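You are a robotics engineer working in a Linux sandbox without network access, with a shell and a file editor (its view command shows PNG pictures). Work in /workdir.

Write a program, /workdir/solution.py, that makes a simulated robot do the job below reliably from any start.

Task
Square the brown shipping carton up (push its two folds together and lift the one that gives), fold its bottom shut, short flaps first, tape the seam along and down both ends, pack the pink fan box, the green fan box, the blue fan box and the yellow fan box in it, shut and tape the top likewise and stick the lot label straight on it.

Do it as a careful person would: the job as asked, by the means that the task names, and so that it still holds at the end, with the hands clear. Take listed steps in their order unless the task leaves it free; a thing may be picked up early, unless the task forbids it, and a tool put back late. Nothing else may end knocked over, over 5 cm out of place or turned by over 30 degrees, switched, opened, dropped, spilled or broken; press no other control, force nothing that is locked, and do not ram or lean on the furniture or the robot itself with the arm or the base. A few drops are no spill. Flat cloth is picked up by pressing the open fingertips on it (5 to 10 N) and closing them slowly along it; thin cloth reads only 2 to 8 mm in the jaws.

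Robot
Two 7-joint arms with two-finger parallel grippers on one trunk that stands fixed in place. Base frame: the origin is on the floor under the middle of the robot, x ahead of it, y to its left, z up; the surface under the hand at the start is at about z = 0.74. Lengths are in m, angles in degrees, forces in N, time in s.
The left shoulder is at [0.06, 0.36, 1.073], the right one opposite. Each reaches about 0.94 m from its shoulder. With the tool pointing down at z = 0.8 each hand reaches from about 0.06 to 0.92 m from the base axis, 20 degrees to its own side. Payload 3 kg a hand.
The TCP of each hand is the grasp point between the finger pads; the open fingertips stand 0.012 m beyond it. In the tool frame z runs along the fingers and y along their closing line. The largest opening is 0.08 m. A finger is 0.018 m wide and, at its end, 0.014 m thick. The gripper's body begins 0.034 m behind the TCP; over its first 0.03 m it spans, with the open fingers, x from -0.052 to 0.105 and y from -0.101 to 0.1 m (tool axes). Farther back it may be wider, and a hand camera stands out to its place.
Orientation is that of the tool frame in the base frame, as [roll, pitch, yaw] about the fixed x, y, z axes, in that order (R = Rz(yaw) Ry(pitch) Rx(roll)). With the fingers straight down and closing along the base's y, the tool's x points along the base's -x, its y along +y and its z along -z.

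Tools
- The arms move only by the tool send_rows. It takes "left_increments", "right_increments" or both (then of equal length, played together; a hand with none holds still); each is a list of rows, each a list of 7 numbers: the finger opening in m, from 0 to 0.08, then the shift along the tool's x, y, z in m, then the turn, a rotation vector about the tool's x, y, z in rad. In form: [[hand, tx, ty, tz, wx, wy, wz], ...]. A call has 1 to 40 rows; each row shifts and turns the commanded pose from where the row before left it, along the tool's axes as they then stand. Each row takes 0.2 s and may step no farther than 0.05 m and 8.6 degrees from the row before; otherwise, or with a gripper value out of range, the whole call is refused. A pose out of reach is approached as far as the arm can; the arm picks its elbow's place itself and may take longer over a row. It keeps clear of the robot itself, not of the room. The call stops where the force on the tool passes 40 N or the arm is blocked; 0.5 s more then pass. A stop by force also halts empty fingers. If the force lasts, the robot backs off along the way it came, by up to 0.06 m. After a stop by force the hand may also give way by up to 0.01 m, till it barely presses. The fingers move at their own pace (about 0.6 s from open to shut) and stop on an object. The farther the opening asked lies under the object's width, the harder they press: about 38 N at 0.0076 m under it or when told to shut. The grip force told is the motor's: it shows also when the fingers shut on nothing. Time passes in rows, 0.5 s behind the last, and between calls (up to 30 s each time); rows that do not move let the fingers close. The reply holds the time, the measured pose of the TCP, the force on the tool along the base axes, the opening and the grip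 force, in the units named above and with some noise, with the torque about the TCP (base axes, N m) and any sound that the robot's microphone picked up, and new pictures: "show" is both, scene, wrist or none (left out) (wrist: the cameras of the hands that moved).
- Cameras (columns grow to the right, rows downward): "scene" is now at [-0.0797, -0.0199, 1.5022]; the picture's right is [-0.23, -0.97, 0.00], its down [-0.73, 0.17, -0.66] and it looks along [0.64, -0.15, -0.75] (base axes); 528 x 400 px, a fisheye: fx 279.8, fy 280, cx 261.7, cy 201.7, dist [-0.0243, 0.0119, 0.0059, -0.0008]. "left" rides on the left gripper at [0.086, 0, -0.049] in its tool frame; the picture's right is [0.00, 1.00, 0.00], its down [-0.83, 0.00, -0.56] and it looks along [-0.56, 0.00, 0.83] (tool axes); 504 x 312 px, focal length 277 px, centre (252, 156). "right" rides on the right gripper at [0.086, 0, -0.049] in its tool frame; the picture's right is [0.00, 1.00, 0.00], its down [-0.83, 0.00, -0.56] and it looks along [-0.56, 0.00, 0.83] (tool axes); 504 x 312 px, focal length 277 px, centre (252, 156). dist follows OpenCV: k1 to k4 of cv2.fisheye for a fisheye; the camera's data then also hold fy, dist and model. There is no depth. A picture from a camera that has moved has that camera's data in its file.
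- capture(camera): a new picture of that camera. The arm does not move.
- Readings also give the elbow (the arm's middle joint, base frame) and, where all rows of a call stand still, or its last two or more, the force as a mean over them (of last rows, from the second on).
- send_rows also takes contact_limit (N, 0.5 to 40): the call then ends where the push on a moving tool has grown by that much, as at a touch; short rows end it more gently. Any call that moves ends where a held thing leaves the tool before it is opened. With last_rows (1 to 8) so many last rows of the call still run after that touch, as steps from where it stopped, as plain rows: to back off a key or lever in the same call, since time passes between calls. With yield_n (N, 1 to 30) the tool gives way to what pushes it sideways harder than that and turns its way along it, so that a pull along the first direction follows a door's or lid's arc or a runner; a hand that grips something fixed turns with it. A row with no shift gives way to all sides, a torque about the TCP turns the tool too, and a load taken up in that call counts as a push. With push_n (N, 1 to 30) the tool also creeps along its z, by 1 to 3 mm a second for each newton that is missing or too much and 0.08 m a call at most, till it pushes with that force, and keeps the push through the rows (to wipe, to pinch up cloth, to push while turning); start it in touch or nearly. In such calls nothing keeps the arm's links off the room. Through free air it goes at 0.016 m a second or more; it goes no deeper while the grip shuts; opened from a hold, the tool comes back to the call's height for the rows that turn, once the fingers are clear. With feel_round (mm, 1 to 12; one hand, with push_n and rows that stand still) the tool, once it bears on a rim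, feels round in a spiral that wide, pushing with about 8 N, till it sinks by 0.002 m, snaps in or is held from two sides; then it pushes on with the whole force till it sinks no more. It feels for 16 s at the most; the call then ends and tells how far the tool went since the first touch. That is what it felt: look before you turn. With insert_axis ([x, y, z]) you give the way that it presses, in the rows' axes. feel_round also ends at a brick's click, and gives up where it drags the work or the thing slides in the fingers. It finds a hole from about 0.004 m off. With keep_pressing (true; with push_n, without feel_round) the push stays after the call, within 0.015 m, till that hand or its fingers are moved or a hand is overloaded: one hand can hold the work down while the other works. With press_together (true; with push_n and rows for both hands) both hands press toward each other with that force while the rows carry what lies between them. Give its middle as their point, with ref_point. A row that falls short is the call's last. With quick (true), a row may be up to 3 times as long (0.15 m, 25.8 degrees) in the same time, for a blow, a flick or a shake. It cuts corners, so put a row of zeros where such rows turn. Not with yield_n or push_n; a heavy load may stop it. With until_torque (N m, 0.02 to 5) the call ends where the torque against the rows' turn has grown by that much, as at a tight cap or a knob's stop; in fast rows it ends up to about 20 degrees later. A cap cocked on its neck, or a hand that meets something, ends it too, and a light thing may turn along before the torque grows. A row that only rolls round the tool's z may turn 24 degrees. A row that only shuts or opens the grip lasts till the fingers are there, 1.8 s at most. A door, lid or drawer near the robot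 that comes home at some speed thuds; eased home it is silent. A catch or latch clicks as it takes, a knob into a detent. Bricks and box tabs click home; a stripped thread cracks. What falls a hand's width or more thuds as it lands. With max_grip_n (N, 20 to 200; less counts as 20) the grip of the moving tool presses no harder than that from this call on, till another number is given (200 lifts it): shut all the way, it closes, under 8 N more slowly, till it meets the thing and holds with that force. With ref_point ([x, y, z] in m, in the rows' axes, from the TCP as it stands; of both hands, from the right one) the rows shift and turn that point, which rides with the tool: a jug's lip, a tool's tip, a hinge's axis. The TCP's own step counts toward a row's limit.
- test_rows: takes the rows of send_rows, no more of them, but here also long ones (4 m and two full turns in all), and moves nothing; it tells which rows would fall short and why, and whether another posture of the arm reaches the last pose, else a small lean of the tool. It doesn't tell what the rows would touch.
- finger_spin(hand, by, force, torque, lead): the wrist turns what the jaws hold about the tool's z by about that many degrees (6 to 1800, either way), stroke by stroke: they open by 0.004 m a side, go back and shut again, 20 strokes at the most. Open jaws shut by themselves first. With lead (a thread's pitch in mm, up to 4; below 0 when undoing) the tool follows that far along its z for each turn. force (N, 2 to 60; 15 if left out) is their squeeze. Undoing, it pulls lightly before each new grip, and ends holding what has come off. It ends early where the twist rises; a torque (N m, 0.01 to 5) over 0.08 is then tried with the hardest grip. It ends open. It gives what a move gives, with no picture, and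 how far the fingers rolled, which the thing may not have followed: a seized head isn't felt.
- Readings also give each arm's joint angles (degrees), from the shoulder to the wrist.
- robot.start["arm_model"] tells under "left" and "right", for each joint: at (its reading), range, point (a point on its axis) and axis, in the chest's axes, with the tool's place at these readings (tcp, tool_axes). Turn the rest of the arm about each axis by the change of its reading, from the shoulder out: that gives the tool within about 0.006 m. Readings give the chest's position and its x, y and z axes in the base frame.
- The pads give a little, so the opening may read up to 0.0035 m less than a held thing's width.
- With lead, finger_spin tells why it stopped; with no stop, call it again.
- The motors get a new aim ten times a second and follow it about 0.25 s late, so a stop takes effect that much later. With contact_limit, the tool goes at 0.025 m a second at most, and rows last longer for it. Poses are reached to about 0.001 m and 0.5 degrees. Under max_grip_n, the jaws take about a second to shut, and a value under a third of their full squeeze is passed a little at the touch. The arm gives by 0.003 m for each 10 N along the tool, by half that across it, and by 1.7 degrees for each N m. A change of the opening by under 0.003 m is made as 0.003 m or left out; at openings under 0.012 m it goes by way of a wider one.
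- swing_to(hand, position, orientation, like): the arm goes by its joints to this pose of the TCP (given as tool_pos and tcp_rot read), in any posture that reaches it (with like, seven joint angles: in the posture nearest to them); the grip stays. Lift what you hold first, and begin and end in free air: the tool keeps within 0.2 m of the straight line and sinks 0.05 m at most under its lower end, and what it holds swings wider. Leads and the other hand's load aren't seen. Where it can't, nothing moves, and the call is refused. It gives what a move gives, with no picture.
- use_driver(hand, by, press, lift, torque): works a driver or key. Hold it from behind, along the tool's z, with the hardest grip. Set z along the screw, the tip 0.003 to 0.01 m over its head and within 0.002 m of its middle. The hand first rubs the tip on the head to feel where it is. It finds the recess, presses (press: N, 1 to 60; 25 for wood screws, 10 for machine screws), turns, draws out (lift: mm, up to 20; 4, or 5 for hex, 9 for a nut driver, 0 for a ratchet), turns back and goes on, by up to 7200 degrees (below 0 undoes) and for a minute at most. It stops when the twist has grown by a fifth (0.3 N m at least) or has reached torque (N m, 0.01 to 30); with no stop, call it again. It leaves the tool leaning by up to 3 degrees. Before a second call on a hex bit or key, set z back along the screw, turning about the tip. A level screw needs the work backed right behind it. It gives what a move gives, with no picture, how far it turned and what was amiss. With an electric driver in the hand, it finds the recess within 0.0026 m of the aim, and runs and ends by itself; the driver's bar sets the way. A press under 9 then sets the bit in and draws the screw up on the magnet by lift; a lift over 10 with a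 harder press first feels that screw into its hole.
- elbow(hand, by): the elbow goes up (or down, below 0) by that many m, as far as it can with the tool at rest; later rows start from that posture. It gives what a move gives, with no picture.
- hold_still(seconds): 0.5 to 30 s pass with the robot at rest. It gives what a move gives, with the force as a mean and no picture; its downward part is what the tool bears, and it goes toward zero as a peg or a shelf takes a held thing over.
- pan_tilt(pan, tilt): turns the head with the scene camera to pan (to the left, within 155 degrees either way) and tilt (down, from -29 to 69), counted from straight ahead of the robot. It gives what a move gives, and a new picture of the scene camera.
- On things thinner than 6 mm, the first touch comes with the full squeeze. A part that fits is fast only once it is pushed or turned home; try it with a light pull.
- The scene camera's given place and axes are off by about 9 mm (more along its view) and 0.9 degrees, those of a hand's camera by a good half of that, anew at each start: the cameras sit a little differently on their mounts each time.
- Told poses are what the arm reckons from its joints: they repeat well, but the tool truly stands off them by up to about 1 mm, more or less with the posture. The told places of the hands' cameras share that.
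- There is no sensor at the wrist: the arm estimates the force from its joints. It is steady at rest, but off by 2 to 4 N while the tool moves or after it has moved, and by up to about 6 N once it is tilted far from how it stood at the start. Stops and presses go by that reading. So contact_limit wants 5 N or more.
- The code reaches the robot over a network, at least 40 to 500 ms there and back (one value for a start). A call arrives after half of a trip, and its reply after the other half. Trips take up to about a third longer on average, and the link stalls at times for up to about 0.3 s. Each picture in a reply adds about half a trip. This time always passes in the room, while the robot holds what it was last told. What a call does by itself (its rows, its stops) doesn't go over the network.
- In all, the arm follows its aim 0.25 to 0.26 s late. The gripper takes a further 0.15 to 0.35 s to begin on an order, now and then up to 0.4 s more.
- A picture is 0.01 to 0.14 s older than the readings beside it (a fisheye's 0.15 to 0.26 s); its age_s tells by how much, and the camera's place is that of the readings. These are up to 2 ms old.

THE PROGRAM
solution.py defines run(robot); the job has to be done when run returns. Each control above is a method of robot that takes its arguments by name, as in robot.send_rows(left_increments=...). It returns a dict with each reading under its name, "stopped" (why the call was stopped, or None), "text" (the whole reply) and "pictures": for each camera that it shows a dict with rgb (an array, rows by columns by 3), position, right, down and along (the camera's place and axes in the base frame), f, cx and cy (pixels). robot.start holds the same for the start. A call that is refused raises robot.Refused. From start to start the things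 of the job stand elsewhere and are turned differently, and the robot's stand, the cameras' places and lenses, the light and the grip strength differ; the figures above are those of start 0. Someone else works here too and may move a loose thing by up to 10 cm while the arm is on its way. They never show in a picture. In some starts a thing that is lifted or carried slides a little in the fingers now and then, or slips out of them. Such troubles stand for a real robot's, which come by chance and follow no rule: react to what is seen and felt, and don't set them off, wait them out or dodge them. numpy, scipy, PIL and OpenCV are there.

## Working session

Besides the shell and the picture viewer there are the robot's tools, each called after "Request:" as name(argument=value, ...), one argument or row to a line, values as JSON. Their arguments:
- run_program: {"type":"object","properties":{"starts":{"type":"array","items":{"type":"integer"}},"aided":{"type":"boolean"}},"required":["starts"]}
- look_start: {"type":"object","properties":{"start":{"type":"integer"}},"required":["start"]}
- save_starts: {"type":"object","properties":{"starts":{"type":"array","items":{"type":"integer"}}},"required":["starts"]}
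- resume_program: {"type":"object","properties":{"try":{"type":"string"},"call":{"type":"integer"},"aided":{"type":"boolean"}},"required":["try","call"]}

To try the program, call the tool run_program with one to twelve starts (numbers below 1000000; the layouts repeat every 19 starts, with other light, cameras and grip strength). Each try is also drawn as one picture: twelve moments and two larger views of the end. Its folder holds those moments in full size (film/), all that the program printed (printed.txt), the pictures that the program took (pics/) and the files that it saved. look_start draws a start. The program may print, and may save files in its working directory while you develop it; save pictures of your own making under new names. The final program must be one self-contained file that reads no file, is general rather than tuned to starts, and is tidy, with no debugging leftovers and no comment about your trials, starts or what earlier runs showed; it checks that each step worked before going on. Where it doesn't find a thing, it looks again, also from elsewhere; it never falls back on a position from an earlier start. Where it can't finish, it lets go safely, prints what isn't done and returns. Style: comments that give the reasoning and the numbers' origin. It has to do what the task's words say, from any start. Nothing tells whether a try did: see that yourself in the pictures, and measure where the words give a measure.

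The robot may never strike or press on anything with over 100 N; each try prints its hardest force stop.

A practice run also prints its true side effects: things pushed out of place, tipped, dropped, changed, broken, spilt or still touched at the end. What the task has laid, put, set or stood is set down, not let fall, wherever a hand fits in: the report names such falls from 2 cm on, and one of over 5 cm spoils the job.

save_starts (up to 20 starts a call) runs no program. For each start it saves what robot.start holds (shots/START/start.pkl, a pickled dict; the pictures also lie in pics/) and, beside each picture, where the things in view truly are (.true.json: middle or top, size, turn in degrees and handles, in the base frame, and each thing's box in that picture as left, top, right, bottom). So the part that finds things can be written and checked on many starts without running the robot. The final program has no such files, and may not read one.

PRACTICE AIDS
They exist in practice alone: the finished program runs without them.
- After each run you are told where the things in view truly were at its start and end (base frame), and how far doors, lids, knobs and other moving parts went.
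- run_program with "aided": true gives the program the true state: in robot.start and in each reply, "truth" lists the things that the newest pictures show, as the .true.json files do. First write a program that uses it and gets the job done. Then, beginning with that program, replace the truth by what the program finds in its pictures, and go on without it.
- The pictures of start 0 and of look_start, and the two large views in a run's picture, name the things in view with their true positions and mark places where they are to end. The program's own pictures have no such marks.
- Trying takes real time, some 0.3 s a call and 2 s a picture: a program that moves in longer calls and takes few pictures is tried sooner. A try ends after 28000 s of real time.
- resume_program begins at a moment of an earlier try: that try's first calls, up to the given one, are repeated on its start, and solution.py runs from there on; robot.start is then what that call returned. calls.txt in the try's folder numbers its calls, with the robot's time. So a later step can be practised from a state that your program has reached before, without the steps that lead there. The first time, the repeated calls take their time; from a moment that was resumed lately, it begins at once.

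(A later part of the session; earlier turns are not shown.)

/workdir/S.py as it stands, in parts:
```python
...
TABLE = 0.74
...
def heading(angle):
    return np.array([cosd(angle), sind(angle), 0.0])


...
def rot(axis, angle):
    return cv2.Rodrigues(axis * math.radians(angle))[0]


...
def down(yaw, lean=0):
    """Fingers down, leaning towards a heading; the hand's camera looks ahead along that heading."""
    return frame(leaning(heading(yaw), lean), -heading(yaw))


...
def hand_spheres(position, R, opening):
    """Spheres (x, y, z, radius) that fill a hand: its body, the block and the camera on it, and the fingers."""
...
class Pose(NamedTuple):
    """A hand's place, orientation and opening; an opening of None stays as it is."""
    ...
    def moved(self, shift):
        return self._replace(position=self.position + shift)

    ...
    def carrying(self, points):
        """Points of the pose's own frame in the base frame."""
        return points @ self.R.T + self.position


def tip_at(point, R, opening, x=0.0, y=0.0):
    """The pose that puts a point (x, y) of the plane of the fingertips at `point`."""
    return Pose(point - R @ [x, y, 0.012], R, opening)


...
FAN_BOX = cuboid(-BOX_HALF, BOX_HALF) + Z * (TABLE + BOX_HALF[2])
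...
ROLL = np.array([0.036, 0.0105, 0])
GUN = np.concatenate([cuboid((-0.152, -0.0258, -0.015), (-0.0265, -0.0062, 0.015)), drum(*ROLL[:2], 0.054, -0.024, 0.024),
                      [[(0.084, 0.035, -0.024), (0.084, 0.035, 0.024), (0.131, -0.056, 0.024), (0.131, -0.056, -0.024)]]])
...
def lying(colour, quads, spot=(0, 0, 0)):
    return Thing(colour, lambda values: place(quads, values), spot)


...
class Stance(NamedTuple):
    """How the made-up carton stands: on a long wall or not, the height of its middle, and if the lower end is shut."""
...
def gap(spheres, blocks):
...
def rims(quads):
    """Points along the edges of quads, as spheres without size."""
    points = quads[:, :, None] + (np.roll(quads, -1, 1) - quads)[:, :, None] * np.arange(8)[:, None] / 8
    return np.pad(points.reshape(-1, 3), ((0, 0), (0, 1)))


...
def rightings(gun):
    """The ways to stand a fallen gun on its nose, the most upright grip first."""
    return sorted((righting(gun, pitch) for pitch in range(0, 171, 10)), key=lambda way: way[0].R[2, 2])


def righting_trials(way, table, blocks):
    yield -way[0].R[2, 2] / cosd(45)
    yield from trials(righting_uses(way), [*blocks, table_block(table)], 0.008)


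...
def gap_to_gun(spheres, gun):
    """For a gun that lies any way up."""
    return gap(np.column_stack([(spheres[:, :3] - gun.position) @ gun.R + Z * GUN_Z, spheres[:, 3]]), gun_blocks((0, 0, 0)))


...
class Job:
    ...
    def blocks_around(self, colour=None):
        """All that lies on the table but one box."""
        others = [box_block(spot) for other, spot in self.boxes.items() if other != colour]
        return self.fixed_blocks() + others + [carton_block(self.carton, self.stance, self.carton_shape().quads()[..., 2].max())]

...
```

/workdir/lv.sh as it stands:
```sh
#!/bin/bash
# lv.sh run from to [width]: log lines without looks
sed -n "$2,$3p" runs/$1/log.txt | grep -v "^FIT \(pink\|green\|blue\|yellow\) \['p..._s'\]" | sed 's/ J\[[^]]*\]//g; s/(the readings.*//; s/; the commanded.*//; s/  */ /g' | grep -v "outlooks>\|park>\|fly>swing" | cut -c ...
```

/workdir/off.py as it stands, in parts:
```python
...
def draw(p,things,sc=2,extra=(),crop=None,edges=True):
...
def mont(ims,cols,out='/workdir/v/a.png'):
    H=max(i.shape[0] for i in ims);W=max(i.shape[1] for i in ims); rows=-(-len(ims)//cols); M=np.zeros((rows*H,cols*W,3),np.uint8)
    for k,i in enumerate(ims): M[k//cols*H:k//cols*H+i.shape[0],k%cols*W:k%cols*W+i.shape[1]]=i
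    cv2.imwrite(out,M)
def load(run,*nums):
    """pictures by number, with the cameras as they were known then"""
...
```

View /workdir/runs/131_start42/film/11_1084s.png

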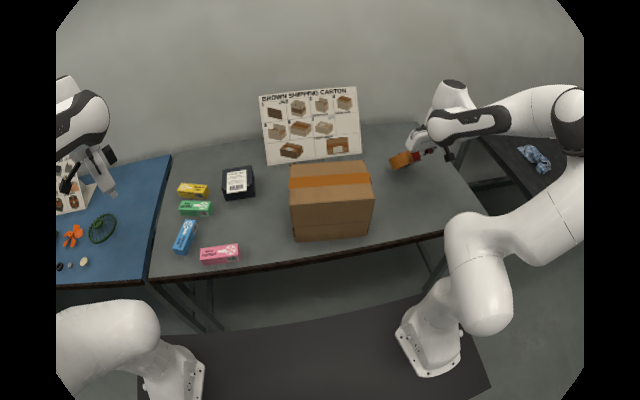

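```bash
cd /workdir && grep -n "LETGO\|FALLEN\|MAKEWAY\|RIGHT\|DRAW\|STEP 1[4-6]\|STEP 5" runs/131_start110/log.txt | cut -c1-230; grep -n "LETGO\|FALLEN\|MAKEWAY\|RIGHT\|DRAW" runs/131_start102/log.txt | cut -c1-230; ls runs/131_start110/film | tail -1
```

```text
202:STEP 5 tape the bottom 405.0 cpu 8 carton [ 0.6028 -0.1584 85.9553] work [ 0.598 -0.16  85.   ]
271:LETGO <run_path>.Dropped: a move ended early (stopped in row 25 (right hand): the held thing left the tool; the commanded pose is now the measured one) ['tape:2310', 'tape_from_right:2289', 'move:548']
316:FALLEN ['p060_scene'] [ 0.71  -0.636  0.79 ] handle [ 0.724 -0.726  0.773] z [-0.99 -0.16 -0.  ] | true [0.71, -0.638, 0.789] [[0.725, -0.731, 0.772]] 99.0 90
354:FALLEN ['p071_scene'] [ 0.8   -0.615  0.765] handle [ 0.803 -0.708  0.764] z [-0.   -0.01  1.  ] | true [0.797, -0.617, 0.769] [[0.799, -0.712, 0.769]] 80.0 0
355:LETGO <run_path>.Trouble: there is no room for the fingers at the tape gun ['tape:2295', 'recover_gun:2168', 'free_gun:2150']
393:FALLEN ['p085_scene'] [ 0.799 -0.615  0.766] handle [ 0.801 -0.708  0.763] z [-0.01 -0.03  1.  ] | true [0.797, -0.617, 0.769] [[0.799, -0.712, 0.769]] 80.0 0
394:LETGO <run_path>.Trouble: there is no room for the fingers at the tape gun ['tape:2295', 'recover_gun:2168', 'free_gun:2150']
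432:FALLEN ['p099_scene'] [ 0.799 -0.615  0.768] handle [ 0.801 -0.708  0.766] z [-0.05 -0.03  1.  ] | true [0.797, -0.617, 0.769] [[0.799, -0.712, 0.769]] 80.0 0
433:DRAW [ 0.758 -0.78   0.769] [-0.07 -0.42 -0.91] [0.03 0.19 0.  ]
471:FALLEN ['p110_scene'] [ 0.799 -0.615  0.767] handle [ 0.801 -0.708  0.767] z [0. 0. 1.] | true [0.797, -0.616, 0.769] [[0.799, -0.711, 0.769]] 80.0 0
472:LETGO <run_path>.Trouble: there is no room for the fingers at the tape gun ['tape:2295', 'recover_gun:2168', 'free_gun:2150']
245:LETGO <run_path>.Dropped: a move ended early (stopped in row 4 (right hand): the held thing left the tool; the commanded pose is now the measured one) ['tape:2310', 'tape_from_left:2268', 'move:548']
289:FALLEN ['p058_scene'] [ 0.599 -0.376  0.766] handle [ 0.513 -0.34   0.763] z [ 0.05  0.03 -1.  ] | true [0.6, -0.378, 0.767] [[0.512, -0.343, 0.761]] -12.0 176
290:RIGHT [ 0.48  -0.333  0.762] [ 0.22 -0.   -0.98] [ 0.95 -0.21  0.22]
291:MAKEWAY (array([ 0.558 , -0.0955, 75.6654]), 25)
345:FALLEN ['p074_scene'] [ 0.6   -0.377  0.766] handle [ 0.514 -0.341  0.762] z [ 0.04 -0.01 -1.  ] | true [0.6, -0.378, 0.767] [[0.512, -0.343, 0.761]] -12.0 176
346:RIGHT [ 0.481 -0.334  0.762] [ 0.21 -0.05 -0.98] [ 0.95 -0.2   0.22]
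11_1032s.png
```

```bash
cd /workdir && cat > k100.py <<'EOF'
from off import *
st=pickle.load(open('runs/131_start110/state5.pkl','rb'))[1][1]
job=Job.__new__(Job); job.__dict__.update(st); job.stance=Stance(*job.stance); job.gun_out=True
print('table',job.table,'leaflet',job.leaflet,'gun',job.gun,'carton',job.carton)
gun=Pose(np.array([0.797,-0.617,0.769]),rot(Z,80),0)
blocks=job.blocks_around()
for way in rightings(gun)[:6]:
    print(way[0].position,way[0].R[:,2],np.round(list(righting_trials(way,job.table,blocks)),2))
roll, body = gun.carrying(ROLL), rims(gun.carrying(GUN))
tip = np.append(roll[:2], TABLE + 0.018)
for angle in (160,180,200):
  for yaw,lean in itertools.product((0,180),(0,25,-25)):
    poses = [tip_at(tip - heading(angle) * out, down(angle + yaw, lean), 0.035) for out in np.arange(0.04, 0.22, 0.01)]
    pose=next((pose for pose in poses if min(gap_to_gun(hand_spheres(*pose.moved(Z * up)), gun) for up in (0, 0.04)) > 0.01), poses[-1])
    print(angle,yaw,lean,pose.position,pose.R[:,2],[ (round(e,2),round(gap(s,blocks),3)) for s,e in map(filled,[("right", pose.moved(way)) for way in (0, Z * 0.1, heading(angle)*0.11)])])
EOF
python k100.py
```

```text
table [0.468 0.338 0.   ] leaflet [ 0.9479 -0.3474  5.0313] gun [ 0.722  -0.6036 24.3881] carton [ 0.6028 -0.1584 85.9553]
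[ 0.7919 -0.7435  0.769 ] [ 0.  0. -1.] [ 1.41 -0.12 -0.12  0.32  3.23  4.98  6.24  7.05]
[ 0.7919 -0.7435  0.769 ] [ 0.0302  0.171  -0.9848] [ 1.39 -0.12 -0.12 -0.12  2.95  4.89  6.23  7.05]
[ 0.7919 -0.7435  0.769 ] [ 0.0594  0.3368 -0.9397] [ 1.33 -0.12 -0.12 -0.12  2.57  4.77  6.21  7.05]
[ 0.7919 -0.7435  0.769 ] [ 0.0868  0.4924 -0.866 ] [ 1.22 -0.12 -0.12 -0.12  2.12  4.64  6.19  7.05]
[ 0.7919 -0.7435  0.769 ] [ 0.1116  0.633  -0.766 ] [ 1.08 -1.14 -0.12 -0.12  1.61  4.48  6.16  7.05]
[ 0.7919 -0.7435  0.769 ] [ 0.133   0.7544 -0.6428] [ 0.91 -3.24 -0.12 -0.12  0.88  4.3   6.12  7.05]
160 0 0 [ 0.8869 -0.6139  0.77  ] [-0.  0. -1.] [(-0.12, np.float64(0.028)), (-0.12, np.float64(0.073)), (np.float64(3.48), np.float64(0.092))]
160 0 25 [ 0.8822 -0.6122  0.7689] [-0.3971  0.1445 -0.9063] [(-0.12, np.float64(0.01)), (-0.12, np.float64(0.055)), (-0.12, np.float64(0.082))]
160 0 -25 [ 0.9291 -0.6293  0.7689] [ 0.3971 -0.1445 -0.9063] [(-0.12, np.float64(0.015)), (-0.12, np.float64(0.054)), (np.float64(4.38), np.float64(0.094))]
160 180 0 [ 0.9527 -0.6379  0.77  ] [ 0. -0. -1.] [(-0.12, np.float64(-0.008)), (-0.12, np.float64(0.017)), (-0.12, np.float64(0.06))]
160 180 25 [ 0.9761 -0.6464  0.7689] [ 0.3971 -0.1445 -0.9063] [(-0.12, np.float64(-0.008)), (-0.12, np.float64(0.016)), (np.float64(1.7), np.float64(0.058))]
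160 180 -25 [ 0.8822 -0.6122  0.7689] [-0.3971  0.1445 -0.9063] [(-0.12, np.float64(0.01)), (-0.12, np.float64(0.055)), (-0.12, np.float64(0.1))]
180 0 0 [ 0.9129 -0.5797  0.77  ] [-0.  0. -1.] [(-0.12, np.float64(-0.0)), (-0.12, np.float64(0.016)), (np.float64(2.12), np.float64(0.062))]
180 0 25 [ 0.898  -0.5797  0.7689] [-0.4226  0.     -0.9063] [(-0.12, np.float64(-0.0)), (-0.12, np.float64(0.009)), (-0.12, np.float64(0.058))]
180 0 -25 [ 0.9578 -0.5797  0.7689] [ 0.4226 -0.     -0.9063] [(-0.12, np.float64(-0.001)), (-0.12, np.float64(0.018)), (np.float64(3.25), np.float64(0.064))]
180 180 0 [ 0.9829 -0.5797  0.77  ] [ 0. -0. -1.] [(-0.12, np.float64(-0.028)), (-0.12, np.float64(0.01)), (-0.12, np.float64(0.053))]
180 180 25 [ 0.9978 -0.5797  0.7689] [ 0.4226 -0.     -0.9063] [(-0.12, np.float64(-0.019)), (-0.12, np.float64(0.011)), (np.float64(0.84), np.float64(0.068))]
180 180 -25 [ 0.898  -0.5797  0.7689] [-0.4226  0.     -0.9063] [(-0.12, np.float64(0.004)), (-0.12, np.float64(0.046)), (-0.12, np.float64(0.104))]
200 0 0 [ 0.9339 -0.5284  0.77  ] [-0. -0. -1.] [(-0.12, np.float64(-0.05)), (-0.12, np.float64(-0.003)), (-0.12, np.float64(0.036))]
200 0 25 [ 0.9198 -0.5335  0.7689] [-0.3971 -0.1445 -0.9063] [(-0.12, np.float64(-0.05)), (-0.12, np.float64(-0.024)), (-0.12, np.float64(0.03))]
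200 0 -25 [ 0.9667 -0.5165  0.7689] [ 0.3971  0.1445 -0.9063] [(-0.12, np.float64(-0.03)), (-0.12, np.float64(-0.004)), (np.float64(0.25), np.float64(0.05))]
200 180 0 [ 0.9902 -0.5079  0.77  ] [ 0.  0. -1.] [(-0.12, np.float64(-0.041)), (-0.12, np.float64(-0.006)), (-0.12, np.float64(0.038))]
200 180 25 [ 0.9855 -0.5096  0.7689] [ 0.3971  0.1445 -0.9063] [(-0.12, np.float64(-0.029)), (-0.12, np.float64(0.011)), (np.float64(1.26), np.float64(0.067))]
200 180 -25 [ 0.9198 -0.5335  0.7689] [-0.3971 -0.1445 -0.9063] [(-0.12, np.float64(-0.008)), (-0.12, np.float64(0.02)), (-0.12, np.float64(0.074))]
```

```bash
cd /workdir && n=$(grep -n "STEP 15" runs/131_start116/log.txt | cut -d: -f1); sed -n "$n,+48p" runs/131_start116/log.txt | grep -v "^FIT \(pink\|green\|blue\|yellow\)" | sed 's/(the readings.*//; s/; the commanded.*//; s/  */ /g' | grep "STEP\|dab\|stick_label\|lay_label\|FIT card" | cut -c1-260 | tail -14; n=$(grep -n "STEP 15" runs/131_start50/log.txt | cut -d: -f1); sed -n "$n,+9p" runs/131_start50/log.txt | cut -c1-300
```

```text
STEP 15 stick the label on 1362.9 cpu 14 carton [ 0.5975 -0.1615 87.578 ] work [ 0.598 -0.16 90. ]
FIT card ['p141_s'] [ 0.5972 -0.1617 87.681 -2.4261 87.9905 89.9956 89.7243 89.9997] m1.00 n218 | true [0.684, -0.162, 0.792] -92.0 90 bbf=90.0 btf=90.3 bw=91.9 fbf=90.1 ftf=90.3 lbf=89.7 ltf=90.0 lw=88.1 rbf=89.7 rtf=90.0 rw=88.1
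FIT card ['p142_s', 'p143_l', 'p144_r'] [ 0.593 -0.3175 85.3299 -2.5184 89.2429 90.8015 89.0336 99.542 ] m0.94 n734 | true [0.68, -0.322, 0.792] -94.0 90 bbf=90.0 btf=90.2 bw=92.0 fbf=90.1 ftf=90.2 lbf=89.7 ltf=90.0 lw=88.1 rbf=89.7 rtf=90.0 rw=88.1
FIT card ['p147_s'] [ 0.5924 -0.3169 85.608 -2.8168 89.0951 89.9965 89.0336 90. ] m1.00 n203 | true [0.68, -0.322, 0.792] -94.0 90 bbf=90.0 btf=90.2 bw=92.0 fbf=90.1 ftf=90.2 lbf=89.7 ltf=90.0 lw=88.1 rbf=89.7 rtf=90.0 rw=88.1
FIT card ['p148_s', 'p149_l', 'p150_r'] [ 0.6285 0.1765 82.8595 -2.2758 110.3665 101.5631 84.1104 96.443 ] m0.89 n678 | true [0.715, 0.169, 0.792] -97.0 90 bbf=90.0 btf=90.2 bw=92.0 fbf=90.1 ftf=90.2 lbf=89.7 ltf=89.9 lw=88.0 rbf=89.7 rtf=89.9 rw=88.0
STEP 15 stick the label on 1268.9 cpu 14 carton [ 0.5117 -0.1806 77.7304] work [ 0.518 -0.18  80.   ]
  1271.9 swing park>fly:1624 R [ 0.36  -0.579  1.16 ] F[2 0 0] o0.080 J[-32 -34  -3 138  -2  76 -74]   
  1272.7 send_ park>fly:1626 R [ 0.361 -0.58   1.16 ] F[ 2  1 -1] o0.080 J[-32 -34  -3 138  -2  76 -75]   
  1277.7 swing peel_label>fly:1624 L [ 0.581 -0.156  1.1  ] F[ 1 -1 -1] o0.080 J[ 60  44 -21  52   0  91 106]   
  1279.1 send_ peel_label>fly:1626 L [ 0.602 -0.177  1.067] F[0 0 0] o0.080 J[ 54  60 -19  27   2  99 106]    SHORT left hand out of reach, approached as far as the arm can row 4 (row 4: the arm is stretched; short by 0.015 m and 0.0 degrees)
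LETGO <run_path>.FellShort: a move ended early (left hand out of reach, approached as far as the arm can) ['stick_label:2436', 'peel_label:2392', 'fly:1626']
  1279.9 send_ attempt>let_go:1653 L [ 0.6   -0.176  1.07 ] F[ 0 -1  0] o0.080 J[ 54  60 -19  25   2 100 106]    SHORT left hand out of reach, approached as far as the arm can row 1 (row 1: the arm is stretched; short by 0.007 m and 0.0 degrees)
  1281.2 send_ rise>glide:1610 L [ 0.572 -0.148  1.1  ] F[ 0  0 -1] o0.080 J[ 60  39 -19  59  -3  88 107]   
  1285.8 swing park>fly:1624 L [0.4  0.4  1.14] F[ 1 -1  0] o0.080 J[ -6 -40   0 145   0  74 -56]   
  1286.6 send_ park>fly:1626 L [0.4  0.4  1.14] F[ 2 -1  0] o0.080 J[ -6 -40  -1 145   0  75 -57]   
```

```bash
cd /workdir && sed -n 1,400p runs/131_start124/log.txt | sed 's/ J\[[^]]*\]//g; s/(the readings.*//; s/; the commanded.*//; s/  */ /g' | grep -v "outlooks>\|park>\|fly>swing\|rise>glide" | awk '/STEP 1/{f=1} f' | head -60 | cut -c1-200
```

```text
STEP 1 square the carton up 51.3 cpu 3 carton [ 0.5903 -0.3497 80.5996] work None
FIT pink ['p007_s'] [ 0.5337 -0.0333 8.0849] m1.00 n70 | true [0.534, -0.033, 0.759] 8.0 0 
FIT green ['p007_s'] [ 0.6605 0.0006 100.8367] m0.83 n57 | true [0.661, 0.0, 0.759] -80.0 0 
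FIT blue ['p007_s'] [ 0.5558 0.1788 120.7703] m0.84 n53 | true [0.557, 0.18, 0.759] 121.0 0 
FIT yellow ['p007_s'] [ 0.7519 0.1699 51.3152] m0.93 n52 | true [0.754, 0.171, 0.759] -128.0 0 
 59.5 swing pick_box>fly:1624 L [0.658 0.016 1.1 ] F[1 3 1] o0.080 
 64.0 send_ pick_box>fly:1626 L [0.657 0.018 0.9 ] F[-1 2 1] o0.066 
 65.0 send_ move_box>pick_box:1775 L [0.657 0.018 0.9 ] F[-1 2 1] o0.066 
FIT green ['p008_l', 'p009_s'] [ 0.6675 -0.0386 -79.407 ] m0.79 n22 | true [0.661, 0.0, 0.759] -80.0 0 
 73.0 swing pick_box>fly:1624 L [ 0.661 -0.005 1.1 ] F[1 1 0] o0.066 
 77.5 send_ pick_box>fly:1626 L [ 0.662 -0.004 0.9 ] F[0 2 2] o0.066 
 78.6 send_ move_box>pick_box:1775 L [ 0.662 -0.004 0.9 ] F[0 2 2] o0.066 
FIT green ['p010_l', 'p011_s'] [ 0.6593 -0.0002 -79.4685] m0.84 n83 | true [0.661, 0.0, 0.759] -80.0 0 
 86.5 swing pick_box>fly:1624 L [0.656 0.015 1.1 ] F[-1 1 0] o0.066 
 91.0 send_ pick_box>fly:1626 L [0.656 0.015 0.9 ] F[-1 0 2] o0.066 
 92.0 send_ move_box>pick_box:1775 L [0.656 0.015 0.9 ] F[-1 0 2] o0.066 
FIT green ['p012_l', 'p013_s'] [ 0.6657 -0.0288 -79.3841] m0.77 n24 | true [0.661, 0.0, 0.759] -80.0 0 
 99.9 swing pick_box>fly:1624 L [0.66 0.004 1.1 ] F[0 1 2] o0.066 
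 104.4 send_ pick_box>fly:1626 L [0.659 0.005 0.899] F[0 1 4] o0.066 
 105.5 send_ move_box>pick_box:1775 L [0.659 0.005 0.9 ] F[0 1 4] o0.066 
FIT green ['p014_l', 'p015_s'] [ 0.6593 -0.0003 -79.3805] m0.84 n90 | true [0.661, 0.0, 0.759] -80.0 0 
 113.2 swing pick_box>fly:1624 L [0.656 0.015 1.1 ] F[-1 2 -1] o0.066 
 117.8 send_ pick_box>fly:1626 L [0.656 0.016 0.9 ] F[0 0 1] o0.066 
 118.9 send_ move_box>pick_box:1775 L [0.656 0.016 0.9 ] F[0 1 0] o0.066 
FIT green ['p016_l', 'p017_s'] [ 0.6657 -0.0289 -79.3307] m0.78 n25 | true [0.661, 0.0, 0.759] -80.0 0 
 126.7 swing pick_box>fly:1624 L [0.659 0.005 1.1 ] F[1 1 1] o0.066 
 131.2 send_ pick_box>fly:1626 L [0.659 0.003 0.901] F[0 2 1] o0.066 
 132.3 send_ move_box>pick_box:1775 L [0.659 0.003 0.901] F[0 2 1] o0.066 
FIT green ['p018_l', 'p019_s'] [ 0.6594 -0.0005 -79.3738] m0.86 n91 | true [0.661, 0.0, 0.759] -80.0 0 
LETGO <run_path>.Trouble: the green fan box could not be picked up ['square_up:1891', 'make_room:1876', 'clear_away:1851']
 134.4 send_ attempt>let_go:1653 L [0.659 0.01 0.939] F[0 1 1] o0.066 
 142.8 swing measure>fly:1624 L [ 0.606 -0.161 1.1 ] F[0 3 2] o0.066 
 145.3 swing measure>fly:1624 R [ 0.574 -0.538 1.1 ] F[ 2 -1 0] o0.080 
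 147.5 send_ measure>fly:1626 L [ 0.607 -0.161 1.076] F[1 2 0] o0.080 R [ 0.574 -0.537 1.076] F[ 0 -3 -1] o0.080 
FIT card ['p020_s', 'p021_l', 'p022_r'] [ 0.5896 -0.3494 80.6012] m0.98 n991 | true [0.604, -0.265, 0.742] -100.0 0 bbf=0.0 btf=0.0 bw=178.0 fbf=0.0 ftf=0.0 lbf=0.0 ltf=0.0 lw=2.0 rbf=-0.0 rw=2.0
FIT pink ['p023_s'] [ 0.5337 -0.0332 8.1117] m1.00 n72 | true [0.534, -0.033, 0.759] 8.0 0 
FIT green ['p023_s'] [ 0.6603 0.0002 101.5842] m0.84 n57 | true [0.661, 0.0, 0.759] -80.0 0 
FIT blue ['p023_s'] [ 0.5557 0.1788 120.7447] m0.84 n53 | true [0.557, 0.18, 0.759] 121.0 0 
FIT yellow ['p023_s'] [ 0.7519 0.17 51.1809] m0.93 n51 | true [0.754, 0.171, 0.759] -128.0 0 
 161.4 swing pick_box>fly:1624 L [0.657 0.016 1.099] F[0 1 1] o0.080 
 165.9 send_ pick_box>fly:1626 L [0.656 0.016 0.9 ] F[-1 1 0] o0.066 
 167.0 send_ move_box>pick_box:1775 L [0.656 0.015 0.9 ] F[0 0 0] o0.066 
FIT green ['p024_l', 'p025_s'] [ 0.6604 -0.0004 -79.268 ] m0.79 n31 | true [0.661, 0.0, 0.759] -80.0 0 
 170.2 send_ move_box>pick_box:1775 L [0.656 0.015 0.816] F[-2 1 0] o0.066 
FIT green ['p026_l', 'p027_s'] [ 0.6602 -0.0004 -79.3535] m0.55 n22 | true [0.661, 0.0, 0.759] -80.0 0 
 173.4 send_ move_box>pick_box:1784 L [0.655 0.014 0.771] F[1 2 0] o0.066 
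 175.7 send_ move_box>pick_box:1785 L [0.655 0.015 0.772] F[1 2 1] o0.044 G21 
 177.2 send_ set_box_down>carry_box:1794 L [0.656 0.016 0.864] F[0 1 0] o0.034 STOP stopped in row 5 (left hand): the held thing left the tool
FIT pink ['p028_s'] [ 0.5334 -0.0333 8.0677] m1.00 n71 | true [0.534, -0.033, 0.759] 8.0 0 
FIT green ['p028_s'] [ 0.6578 0.0019 100.2195] m0.82 n55 | true [0.659, 0.002, 0.759] -81.0 0 
FIT blue ['p028_s'] [ 0.5557 0.1787 120.5613] m0.84 n53 | true [0.557, 0.18, 0.759] 121.0 0 
FIT yellow ['p028_s'] [ 0.752 0.1699 51.2206] m0.93 n52 | true [0.754, 0.171, 0.759] -128.0 0 
 190.4 swing pick_box>fly:1624 L [0.655 0.017 1.1 ] F[0 2 0] o0.000 
 194.9 send_ pick_box>fly:1626 L [0.656 0.018 0.901] F[0 1 1] o0.066 
 195.9 send_ move_box>pick_box:1775 L [0.656 0.017 0.9 ] F[0 1 2] o0.066 
FIT green ['p029_l', 'p030_s'] [ 0.6642 -0.0373 -80.8856] m0.80 n20 | true [0.659, 0.002, 0.759] -81.0 0 
 203.8 swing pick_box>fly:1624 L [ 0.659 -0.004 1.1 ] F[1 1 0] o0.066 
 208.3 send_ pick_box>fly:1626 L [ 0.658 -0.003 0.9 ] F[1 0 2] o0.066 
 209.4 send_ move_box>pick_box:1775 L [ 0.658 -0.003 0.9 ] F[1 1 2] o0.066 
FIT green ['p031_l', 'p032_s'] [ 0.6571 0.0013 -80.957 ] m0.86 n89 | true [0.659, 0.002, 0.759] -81.0 0 
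```

```bash
cd /workdir && cat > k101.py <<'EOF'
from off import *
ps=load('131_start124',8,9,10,11)
t=lying('green',FAN_BOX,np.array([0.661,0.0,-80.])); w=lying('green',FAN_BOX,np.array([0.6675,-0.0386,-79.4]))
mont([draw(ps[0],[t],1.5),draw(ps[1],[t],4,crop=(110,120,300,240)),draw(ps[0],[w],1.5),draw(ps[2],[t],1.5)],2)
EOF
python k101.py; sed -n '/^def search/,/^def /p' src/b_vision.py; sed -n '/^def fit/,$p' src/b_vision.py | head -70
```

```text
def search(thing, pictures, guesses, steps=(0.02, 0.02, 10), mask=None, rim=None):
    """Gives a thing the values whose silhouettes cover most of its colour. A guess may leave out the last values."""
    gains = [np.where(picture.mask(thing.colour) if mask is None else mask, 1, -0.6).astype(np.float32)
             * (picture.clear if rim is None else picture.clear * picture.inside(rim)) for picture in pictures]

    def score(values):
        quads = thing.shape(values)
        return sum(cv2.sumElems(cv2.copyTo(gain, picture.silhouette(quads)))[0] for picture, gain in zip(pictures, gains))

    thing.values[:] = climb(score, [np.concatenate([guess, thing.values[len(guess):]]) for guess in guesses], steps)
def fit(things, pictures, reaches=(0.02, 0.008, 0.004), cameras=()):
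    """Moves the things, and the given cameras on their mounts, till the outlines lie on the pictures' edges.

    Afterwards a thing's `match` is the share of its outline in view that lies on an edge.
    """
    parts = [thing.values for thing in things] + [camera.error for camera in cameras]
    spread = np.concatenate([owner.spread for owner in (*things, *cameras)])
    expected = np.concatenate([thing.values for thing in things] + [np.zeros(6) for _ in cameras])

    def misses(thing, views):
        corners, result = thing.quads().reshape(-1, 3), [np.zeros(0)]
        for picture, (_, edges) in zip(pictures, views):
            if edges:
                first, second, share, normal, edge = edges
                uv = picture.project(corners[first] * (1 - share) + corners[second] * share)
                result.append(((uv - edge) * normal).sum(1))
        return np.concatenate(result)

    def residuals(scaled, scale):
        values = expected + scaled * spread
        for part, new in zip(parts, np.split(values, np.cumsum([len(part) for part in parts])[:-1])):
            part[:] = new
        miss = np.concatenate([misses(thing, views) for thing, views in zip(things, outlines)])
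        return np.concatenate([np.sign(miss) * np.sqrt(np.log1p((miss / scale) ** 2)) * scale, scaled])

    for reach in reaches:
        outlines = [[outline(thing, picture, reach) for picture in pictures] for thing in things]
        scale = max(0.7, 150 * reach)  # pixels beyond which an edge is taken for a stray one
        start = (np.concatenate(parts) - expected) / spread
        residuals(least_squares(residuals, start, args=(scale,), max_nfev=12, ftol=1e-4).x, scale)
    for thing, views in zip(things, outlines):
        # An edge counts within 1.7 pixels, or within 0.0015 m from close up.
        sharpness = max(picture.data["f"] / np.linalg.norm(thing.quads().mean((0, 1)) - picture.data["position"]) for picture in pictures)
        thing.evidence = int((abs(misses(thing, views)) < max(1.7, 0.0015 * sharpness)).sum())
        thing.match = thing.evidence / max(1, sum(seen for seen, _ in views))


def climb(score, guesses, steps):
    """From the best of some guesses to better values, one at a time and by ever smaller steps."""
    best = max(guesses, key=score)
    moves = np.array([step * move for step, move in zip(steps, np.eye(len(best))) if step])
    for size in (1, 0.5, 0.25):
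        for _ in range(12):
            better = max([best, *(best + moves * size), *(best - moves * size)], key=score)
            if better is best:
                break
            best = better
    return best


def search(thing, pictures, guesses, steps=(0.02, 0.02, 10), mask=None, rim=None):
    """Gives a thing the values whose silhouettes cover most of its colour. A guess may leave out the last values."""
    gains = [np.where(picture.mask(thing.colour) if mask is None else mask, 1, -0.6).astype(np.float32)
             * (picture.clear if rim is None else picture.clear * picture.inside(rim)) for picture in pictures]

    def score(values):
        quads = thing.shape(values)
        return sum(cv2.sumElems(cv2.copyTo(gain, picture.silhouette(quads)))[0] for picture, gain in zip(pictures, gains))

    thing.values[:] = climb(score, [np.concatenate([guess, thing.values[len(guess):]]) for guess in guesses], steps)
```

View /workdir/v/a.png

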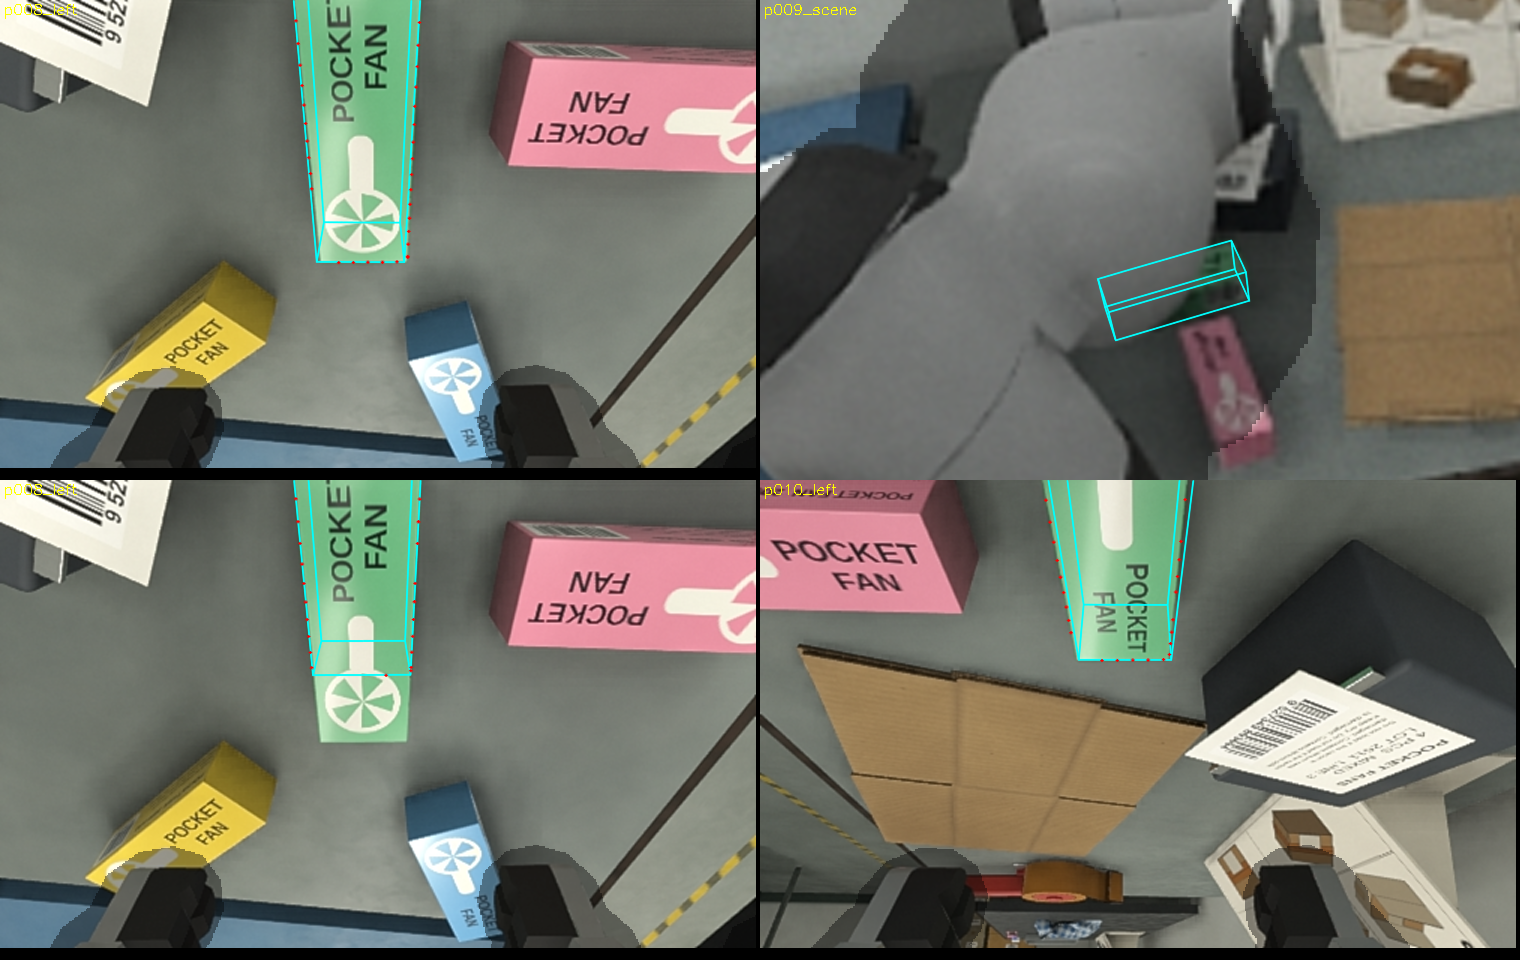

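```bash
cd /workdir && sed -n 1,135p src/b_vision.py
```

```text
# ---------------------------------------------------------------- pictures
# Hue, its tolerance and the least saturation of each colour, after the grey table has been made neutral.

COLOURS = {"card": (28, 10, 0.25), "gun": (15, 23, 0.62), "red": (2, 12, 0.62), "pink": (-18, 12, 0.2),
           "green": (139, 25, 0.18), "blue": (-152, 20, 0.22), "yellow": (49, 9, 0.33)}


def brightness_and_chroma(rgb):
    r, g, b = np.moveaxis(rgb, -1, 0)
    return (r + g + b) / 3, (r - (g + b) / 2) + 0.866j * (g - b)


class Camera:
    """What is learned about a camera: its colour cast and how it really sits on its mount."""

    def __init__(self, name):
        self.cast = None
        self.error = np.zeros(6)  # shift (m) and rotation vector (rad), in the camera's own axes
        self.spread = np.repeat([0.009, 0.016] if name == "scene" else [0.005, 0.009], 3)


class Picture:
    def __init__(self, camera, data, spheres=()):
        self.camera, self.data = camera, data
        self.told_axes = Rotation.from_matrix(np.column_stack([data["right"], data["down"], data["along"]]))
        rgb = cv2.GaussianBlur(data["rgb"].astype(np.float32), (0, 0), 0.7)
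        bright, chroma = brightness_and_chroma(rgb)
        grey = (abs(chroma) < 0.2 * bright) & (bright > 40) & (bright < 230)
        if camera.cast is None:
            camera.cast = np.median(rgb[grey] / bright[grey][:, None], 0)
        self.bright, self.chroma = brightness_and_chroma(rgb / camera.cast)
        self.clear = np.ones(bright.shape, np.uint8)
        self.hide(spheres)
        # Light and dark are judged against the table within the arms' reach.
        ahead = grid((0, 0, 0), np.arange(0.5, 0.76, 0.01), np.arange(-0.6, 0.26, 0.01), TABLE)
        levels = self.sample(bright, ahead)[self.sample(grey * self.clear, ahead) > 0.99]
        self.grey_level = float(np.median(levels if len(levels) > 100 else bright))

    def pose(self):
        error = self.camera.error
        return (self.data["position"] + self.told_axes.apply(error[:3]),
                (self.told_axes * Rotation.from_rotvec(error[3:])).as_matrix())

    def project(self, points):
        position, R = self.pose()
        x, y, z = np.moveaxis((points - position) @ R, -1, 0)
        d = self.data
        if d.get("model") == "fisheye":
            radius = np.maximum(np.hypot(x, y), 1e-9)
            angle = np.arctan2(radius, z)
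            scale = angle * np.polyval([*d["dist"][::-1], 1], angle ** 2) / radius
        else:
            scale = 1 / np.maximum(z, 0.005)
        return np.stack([d["cx"] + d["f"] * x * scale, d["cy"] + d.get("fy", d["f"]) * y * scale], -1)

    def hide(self, spheres):
        """Marks what the robot's spheres cover, with a seam of a quarter of their radius."""
        position, R = self.pose()
        circle = np.array([heading(a) for a in range(0, 360, 30)])
        for *centre, radius in spheres:
            sight = centre - position
            if np.linalg.norm(sight) > 2 * radius and unit(sight) @ R[:, 2] > 0.3:
                rim = centre + (1.25 * radius + 0.003) * circle @ frame(unit(sight), Z + 0.3 * X).T
                cv2.fillConvexPoly(self.clear, np.int32(self.project(rim)), 0)

    def mask(self, colour):
        if colour in COLOURS:
            hue, tolerance, saturation = COLOURS[colour]
            turned = self.chroma * np.exp(-1j * math.radians(hue))
            return (abs(np.angle(turned, deg=True)) < tolerance) & (turned.real > saturation * self.bright + 2)
        low, high = {"dark": (0, 0.55), "table": (0.6, 1.4), "white": (1.5, 99)}[colour]
        level = self.bright / self.grey_level
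        return (level > low) & (level < high) & (abs(self.chroma) < 0.2 * self.bright + 12 * (colour == "dark"))

    def signal(self, colour):
        """How much of a colour a pixel holds. It is linear in the pixel, so a blurred edge lies at half height."""
        if colour == "white":
            return self.bright
        hue, tolerance, _ = COLOURS[colour]
        turned = self.chroma * np.exp(-1j * math.radians(hue))
        off_hue = np.maximum(abs(turned.imag) - sind(tolerance) * turned.real, 0)
        return np.maximum(turned.real - 4 * off_hue, 0)

    def silhouette(self, quads):
        rims = quads[:, :, None] + (np.roll(quads, -1, 1) - quads)[:, :, None] * np.arange(3)[:, None] / 3
        image = np.zeros(self.clear.shape, np.uint8)
        for rim in np.int32(np.round(self.project(rims.reshape(len(quads), -1, 3)) * 8)):
            cv2.fillPoly(image, [rim], 1, shift=3)
        return image

    def inside(self, rim):
        """The pixels inside a closed line of points."""
        return cv2.fillPoly(np.zeros_like(self.clear), [np.int32(self.project(rim))], 1)

    def sample(self, image, points):
        return pixels(image, self.project(points))


def pixels(image, uv):
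    flat = np.float32(uv).reshape(-1, uv.shape[-2], 2)
    return cv2.remap(np.float32(image), flat, None, cv2.INTER_LINEAR).reshape(uv.shape[:-1])


# ---------------------------------------------------------------- fitting shapes to pictures

class Thing:
    """A shape of known size: `shape(values)` gives its quads. The first three values are mostly its spot."""

    def __init__(self, colour, shape, values=(0, 0, 0), spread=(0.05, 0.05, 20)):
        self.colour, self.shape = colour, shape
        self.values, self.spread = np.array(values, float), np.array(spread, float)
        self.match, self.evidence = 0.0, 0

    @property
    def spot(self):
        return self.values[:3].copy()

    def quads(self):
        return self.shape(self.values)


def outline(thing, picture, reach):
    """Looks for the thing's edge across its modelled outline, up to `reach` (m) to either side.

    Gives the number of outline points in view, and for those where an edge was found: their place in the model
    (corner, next corner, share of the way), the outward direction and the edge's pixel.
    """
    corners = thing.quads()
    first = np.arange(corners.size // 3)
    second = np.roll(first.reshape(-1, 4), -1, 1).ravel()
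    silhouette, corners = picture.silhouette(corners), corners.reshape(-1, 3)
    _, once = np.unique(np.round(corners[first] + corners[second], 5), axis=0, return_index=True)
    counts = np.ceil(np.linalg.norm(corners[first] - corners[second], axis=1)[once] / 0.008).astype(int)
```

```bash
cd /workdir && sed -n 1,400p runs/131_start124/log.txt | sed 's/ J\[[^]]*\]//g; s/(the readings.*//; s/; the commanded.*//; s/  */ /g' | grep "pick_box:178\|carry_box\|LETGO\|set_box" | head -30 | cut -c1-200; echo; n=$(grep -n "LETGO" runs/131_start122/log.txt | head -1 | cut -d: -f1); ./lv.sh 131_start122 $((n-22)) $((n+50)) | grep -v "rise>glide"| cut -c1-200
```

```text
LETGO <run_path>.Trouble: the green fan box could not be picked up ['square_up:1891', 'make_room:1876', 'clear_away:1851']
 173.4 send_ move_box>pick_box:1784 L [0.655 0.014 0.771] F[1 2 0] o0.066 
 175.7 send_ move_box>pick_box:1785 L [0.655 0.015 0.772] F[1 2 1] o0.044 G21 
 177.2 send_ set_box_down>carry_box:1794 L [0.656 0.016 0.864] F[0 1 0] o0.034 STOP stopped in row 5 (left hand): the held thing left the tool
LETGO <run_path>.Trouble: the green fan box could not be picked up ['square_up:1891', 'make_room:1876', 'clear_away:1851']
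LETGO <run_path>.Trouble: the green fan box could not be picked up ['square_up:1891', 'make_room:1876', 'clear_away:1851']
LETGO <run_path>.Trouble: the green fan box could not be picked up ['square_up:1891', 'make_room:1876', 'clear_away:1851']

 950.1 send_ pack>lay_in:2366 L [ 0.608 -0.189 0.832] F[2 2 1] o0.058 
 952.8 send_ pack>lay_in:2370 L [ 0.608 -0.189 0.832] F[2 2 1] o0.000 G32 
 956.0 send_ pack>lay_in:2372 L [ 0.608 -0.177 0.779] F[2 0 0] o0.000 
 959.6 send_ pack>lay_in:2374 L [ 0.608 -0.175 0.779] F[2 2 0] o0.048 
 961.1 send_ pack>lay_in:2375 L [ 0.612 -0.169 0.802] F[ 2 2 -2] o0.038 
 963.1 send_ pack>lay_in:2376 L [ 0.608 -0.188 1.002] F[ 4 1 -1] o0.038 
 965.3 swing packed>fly:1624 L [ 0.592 -0.174 1.101] F[1 1 0] o0.038 
 967.6 send_ packed>fly:1626 L [ 0.606 -0.187 1.018] F[0 3 2] o0.080 
 972.3 swing measure>fly:1624 L [0.617 0.003 1.146] F[ 2 1 -1] o0.080 
 974.9 swing measure>fly:1624 R [ 0.54 -0.368 1.146] F[ 1 -1 0] o0.080 
 976.4 send_ measure>fly:1626 L [0.619 0.004 1.146] F[0 1 1] o0.080 R [ 0.541 -0.366 1.146] F[ 1 -1 -2] o0.080 
FIT card ['p110_s', 'p111_l', 'p112_r'] [ 0.5814 -0.1843 78.6037 -1.8521 0.9788 -1.0849 1.3927 2.0473] m0.80 n476 | true [0.664, -0.198, 0.792] -101.0 90 bbf=90.2 btf=0.8 bw=91.6 fbf=90.2 ftf=0.0 lbf=
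STEP 11 pack the yellow fan box 976.4 cpu 13 carton [ 0.5814 -0.1843 78.6037] work [ 0.5696 -0.18 80. ]
 986.4 swing slide_box>fly:1624 L [0.817 0.072 1.1 ] F[ 4 0 -1] o0.080 
 992.6 send_ slide_box>fly:1626 L [0.815 0.071 0.806] F[ 4 3 -2] o0.000 
 994.1 send_ move_box>slide_box:1819 L [0.814 0.071 0.792] F[ 2 2 -1] o0.001 STOP stopped in row 5 (left hand): the force on the tool passed its limit at 40 N 
LETGO <run_path>.Trouble: a move ended early (stopped in row 5 (left hand): the force on the tool passed its limit at 40 N 
 995.5 send_ attempt>let_go:1653 L [0.807 0.072 0.831] F[ 2 2 -1] o0.000 
 1005.0 swing measure>fly:1624 L [0.619 0.002 1.145] F[2 2 0] o0.000 
 1007.6 swing measure>fly:1624 R [ 0.543 -0.37 1.145] F[ 0 -1 -1] o0.080 
 1009.8 send_ measure>fly:1626 L [ 0.618 -0. 1.146] F[2 2 0] o0.080 R [ 0.545 -0.369 1.146] F[ 0 -1 -2] o0.080 
FIT card ['p114_s', 'p115_l', 'p116_r'] [ 0.5814 -0.1846 78.5833 -1.6052 0.8723 -1.0539 1.3757 2.0691] m0.80 n494 | true [0.664, -0.198, 0.792] -101.0 90 bbf=90.2 btf=0.8 bw=91.6 fbf=90.2 ftf=0.0 lbf=
 1021.4 swing slide_box>fly:1624 L [0.817 0.071 1.1 ] F[ 2 3 -1] o0.080 
 1027.6 send_ slide_box>fly:1626 L [0.818 0.071 0.807] F[4 2 0] o0.000 
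 1029.2 send_ move_box>slide_box:1819 L [0.818 0.071 0.792] F[2 3 4] o0.010 STOP stopped in row 5 (left hand): the force on the tool passed its limit at 40 N 
LETGO <run_path>.Trouble: a move ended early (stopped in row 5 (left hand): the force on the tool passed its limit at 40 N 
 1030.6 send_ attempt>let_go:1653 L [0.81 0.071 0.83 ] F[ 3 1 -2] o0.000 
 1039.4 swing measure>fly:1624 L [ 0.619 -0. 1.145] F[ 1 2 -1] o0.000 
 1041.4 swing measure>fly:1624 R [ 0.544 -0.369 1.145] F[ 1 -1 -1] o0.080 
 1042.9 send_ measure>fly:1626 L [0.619 0.002 1.146] F[1 1 1] o0.080 R [ 0.544 -0.37 1.145] F[ 1 -2 -1] o0.080 
FIT card ['p118_s', 'p119_l', 'p120_r'] [ 0.5816 -0.1843 78.5683 -1.9366 0.8133 -1.2536 1.4685 2.2195] m0.78 n485 | true [0.664, -0.198, 0.792] -101.0 90 bbf=90.2 btf=0.8 bw=91.6 fbf=90.2 ftf=0.0 lbf=
 1052.8 swing slide_box>fly:1624 L [0.817 0.071 1.1 ] F[ 3 2 -1] o0.080 
 1059.0 send_ slide_box>fly:1626 L [0.818 0.072 0.808] F[ 1 2 -2] o0.000 
 1062.5 send_ move_box>slide_box:1819 L [0.823 0.102 0.807] F[ 0 2 -2] o0.000 
 1072.5 swing pick_box>fly:1624 L [0.755 0.093 1.101] F[ 1 2 -1] o0.000 
 1076.9 send_ pick_box>fly:1626 L [0.792 0.08 0.898] F[ 1 2 -1] o0.066 
 1078.0 send_ move_box>pick_box:1775 L [0.792 0.08 0.898] F[ 1 2 -1] o0.066 
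FIT yellow ['p123_l', 'p124_s'] [ 0.8261 0.0917 20.2746] m0.94 n92 | true [0.825, 0.092, 0.759] -160.0 0 
 1080.9 send_ move_box>pick_box:1775 L [0.794 0.081 0.814] F[2 1 1] o0.066 
FIT yellow ['p125_l', 'p126_s'] [ 0.8277 0.0919 20.1926] m0.78 n51 | true [0.825, 0.092, 0.759] -160.0 0 
 1083.9 send_ move_box>pick_box:1784 L [0.795 0.08 0.77 ] F[1 1 1] o0.066 
 1087.2 send_ move_box>pick_box:1785 L [0.795 0.081 0.77 ] F[0 1 1] o0.044 G16 
 1089.0 send_ set_box_down>carry_box:1794 L [0.795 0.081 0.869] F[ 3 2 -3] o0.044 
 1089.8 send_ carry_box>carry:1633 L [0.795 0.081 0.869] F[ 3 2 -3] o0.044 
 1091.4 send_ carry_box>carry:1637 L [0.775 0.081 0.869] F[ 3 2 -2] o0.044 
 1092.9 send_ move_box>set_box_down:1802 L [0.775 0.081 0.828] F[ 1 1 -1] o0.044 
 1095.9 send_ move_box>set_box_down:1804 L [0.775 0.08 0.77 ] F[2 1 1] o0.044 
 1098.1 send_ move_box>set_box_down:1805 L [0.775 0.08 0.77 ] F[2 1 2] o0.066 G0 
```

```bash
cd /workdir && grep "FIT yellow\|^STEP\|LETGO" runs/131_start131/log.txt | sed 's/  */ /g' | awk '{k=$0; sub(/.*\| true/,"",k); if (k!=last) print; last=k}' | cut -c1-170 | grep -v "^STEP" | uniq | head -20; cat > k102.py <<'EOF'
from off import *
st=pickle.load(open('runs/131_start131/state11.pkl','rb'))[1][1]
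job=Job.__new__(Job); job.__dict__.update(st); job.stance=Stance(*job.stance)
print('table',job.table,'leaflet',job.leaflet,'label',job.label,'carton',job.carton,job.boxes)
ps=sorted(glob.glob('runs/131_start131/p*_scene.pkl')); p=load('131_start131',int(ps[-1].split('/')[-1][1:4]))[0]
mont([draw(p,[],3,crop=(50,80,400,300))],1)
EOF
python k102.py
```

```text
FIT yellow ['p000_s'] [ 0.8428 0.153 167.6963] m0.91 n53 | true [0.833, 0.141, 0.759] -14.0 0 
FIT yellow ['p007_s'] [ 0.832 0.1432 167.4734] m0.91 n53 | true [0.833, 0.141, 0.759] -14.0 0 
FIT yellow ['p022_s'] [ 0.8319 0.1432 167.5129] m0.93 n54 | true [0.833, 0.141, 0.759] -14.0 0 
FIT yellow ['p053_s'] [ 0.832 0.1434 167.7428] m0.91 n53 | true [0.833, 0.141, 0.759] -14.0 0 
FIT yellow ['p058_s'] [ 0.832 0.1429 167.2043] m0.90 n52 | true [0.833, 0.141, 0.759] -14.0 0 
FIT yellow ['p063_s'] [ 0.8323 0.1433 167.5373] m0.91 n53 | true [0.833, 0.141, 0.759] -14.0 0 
FIT yellow ['p088_s'] [ 0.832 0.1433 167.2967] m0.91 n53 | true [0.833, 0.141, 0.759] -14.0 0 
FIT yellow ['p098_s'] [ 0.8318 0.1434 167.5549] m0.91 n53 | true [0.833, 0.141, 0.759] -14.0 0 
FIT yellow ['p114_s'] [ 0.832 0.1432 167.2992] m0.91 n53 | true [0.833, 0.141, 0.759] -14.0 0 
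FIT yellow ['p117_l', 'p118_s'] [ 0.8274 0.1275 -15.1893] m0.47 n37 | true [0.88, 0.113, 0.759] -15.0 0 
LETGO <run_path>.NoRoom: there is no room for a finger on a fan box ['pack:2339', 'move_box:1834', 'slide_box:1817']
FIT yellow ['p123_s'] [ 0.8792 0.1149 166.9121] m0.93 n54 | true [0.88, 0.113, 0.759] -15.0 0 
LETGO <run_path>.NoRoom: there is no room for a finger on a fan box ['pack:2339', 'move_box:1834', 'slide_box:1817']
FIT yellow ['p127_s'] [ 0.8792 0.1151 166.9421] m0.93 n54 | true [0.88, 0.113, 0.759] -15.0 0 
LETGO <run_path>.NoRoom: there is no room for a finger on a fan box ['pack:2339', 'move_box:1834', 'slide_box:1817']
FIT yellow ['p131_s'] [ 0.8791 0.115 167.0076] m0.93 n54 | true [0.88, 0.113, 0.759] -15.0 0 
LETGO <run_path>.NoRoom: there is no room for a finger on a fan box ['pack:2339', 'move_box:1834', 'slide_box:1817']
table [0.418 0.39  0.   ] leaflet [ 0.866  -0.3596  2.5593] label [  0.761   -0.0102 -25.6343] carton [ 0.5533 -0.2067 82.1478] {'yellow': array([  0.832 ,   0.1432, -12.6228])}
```

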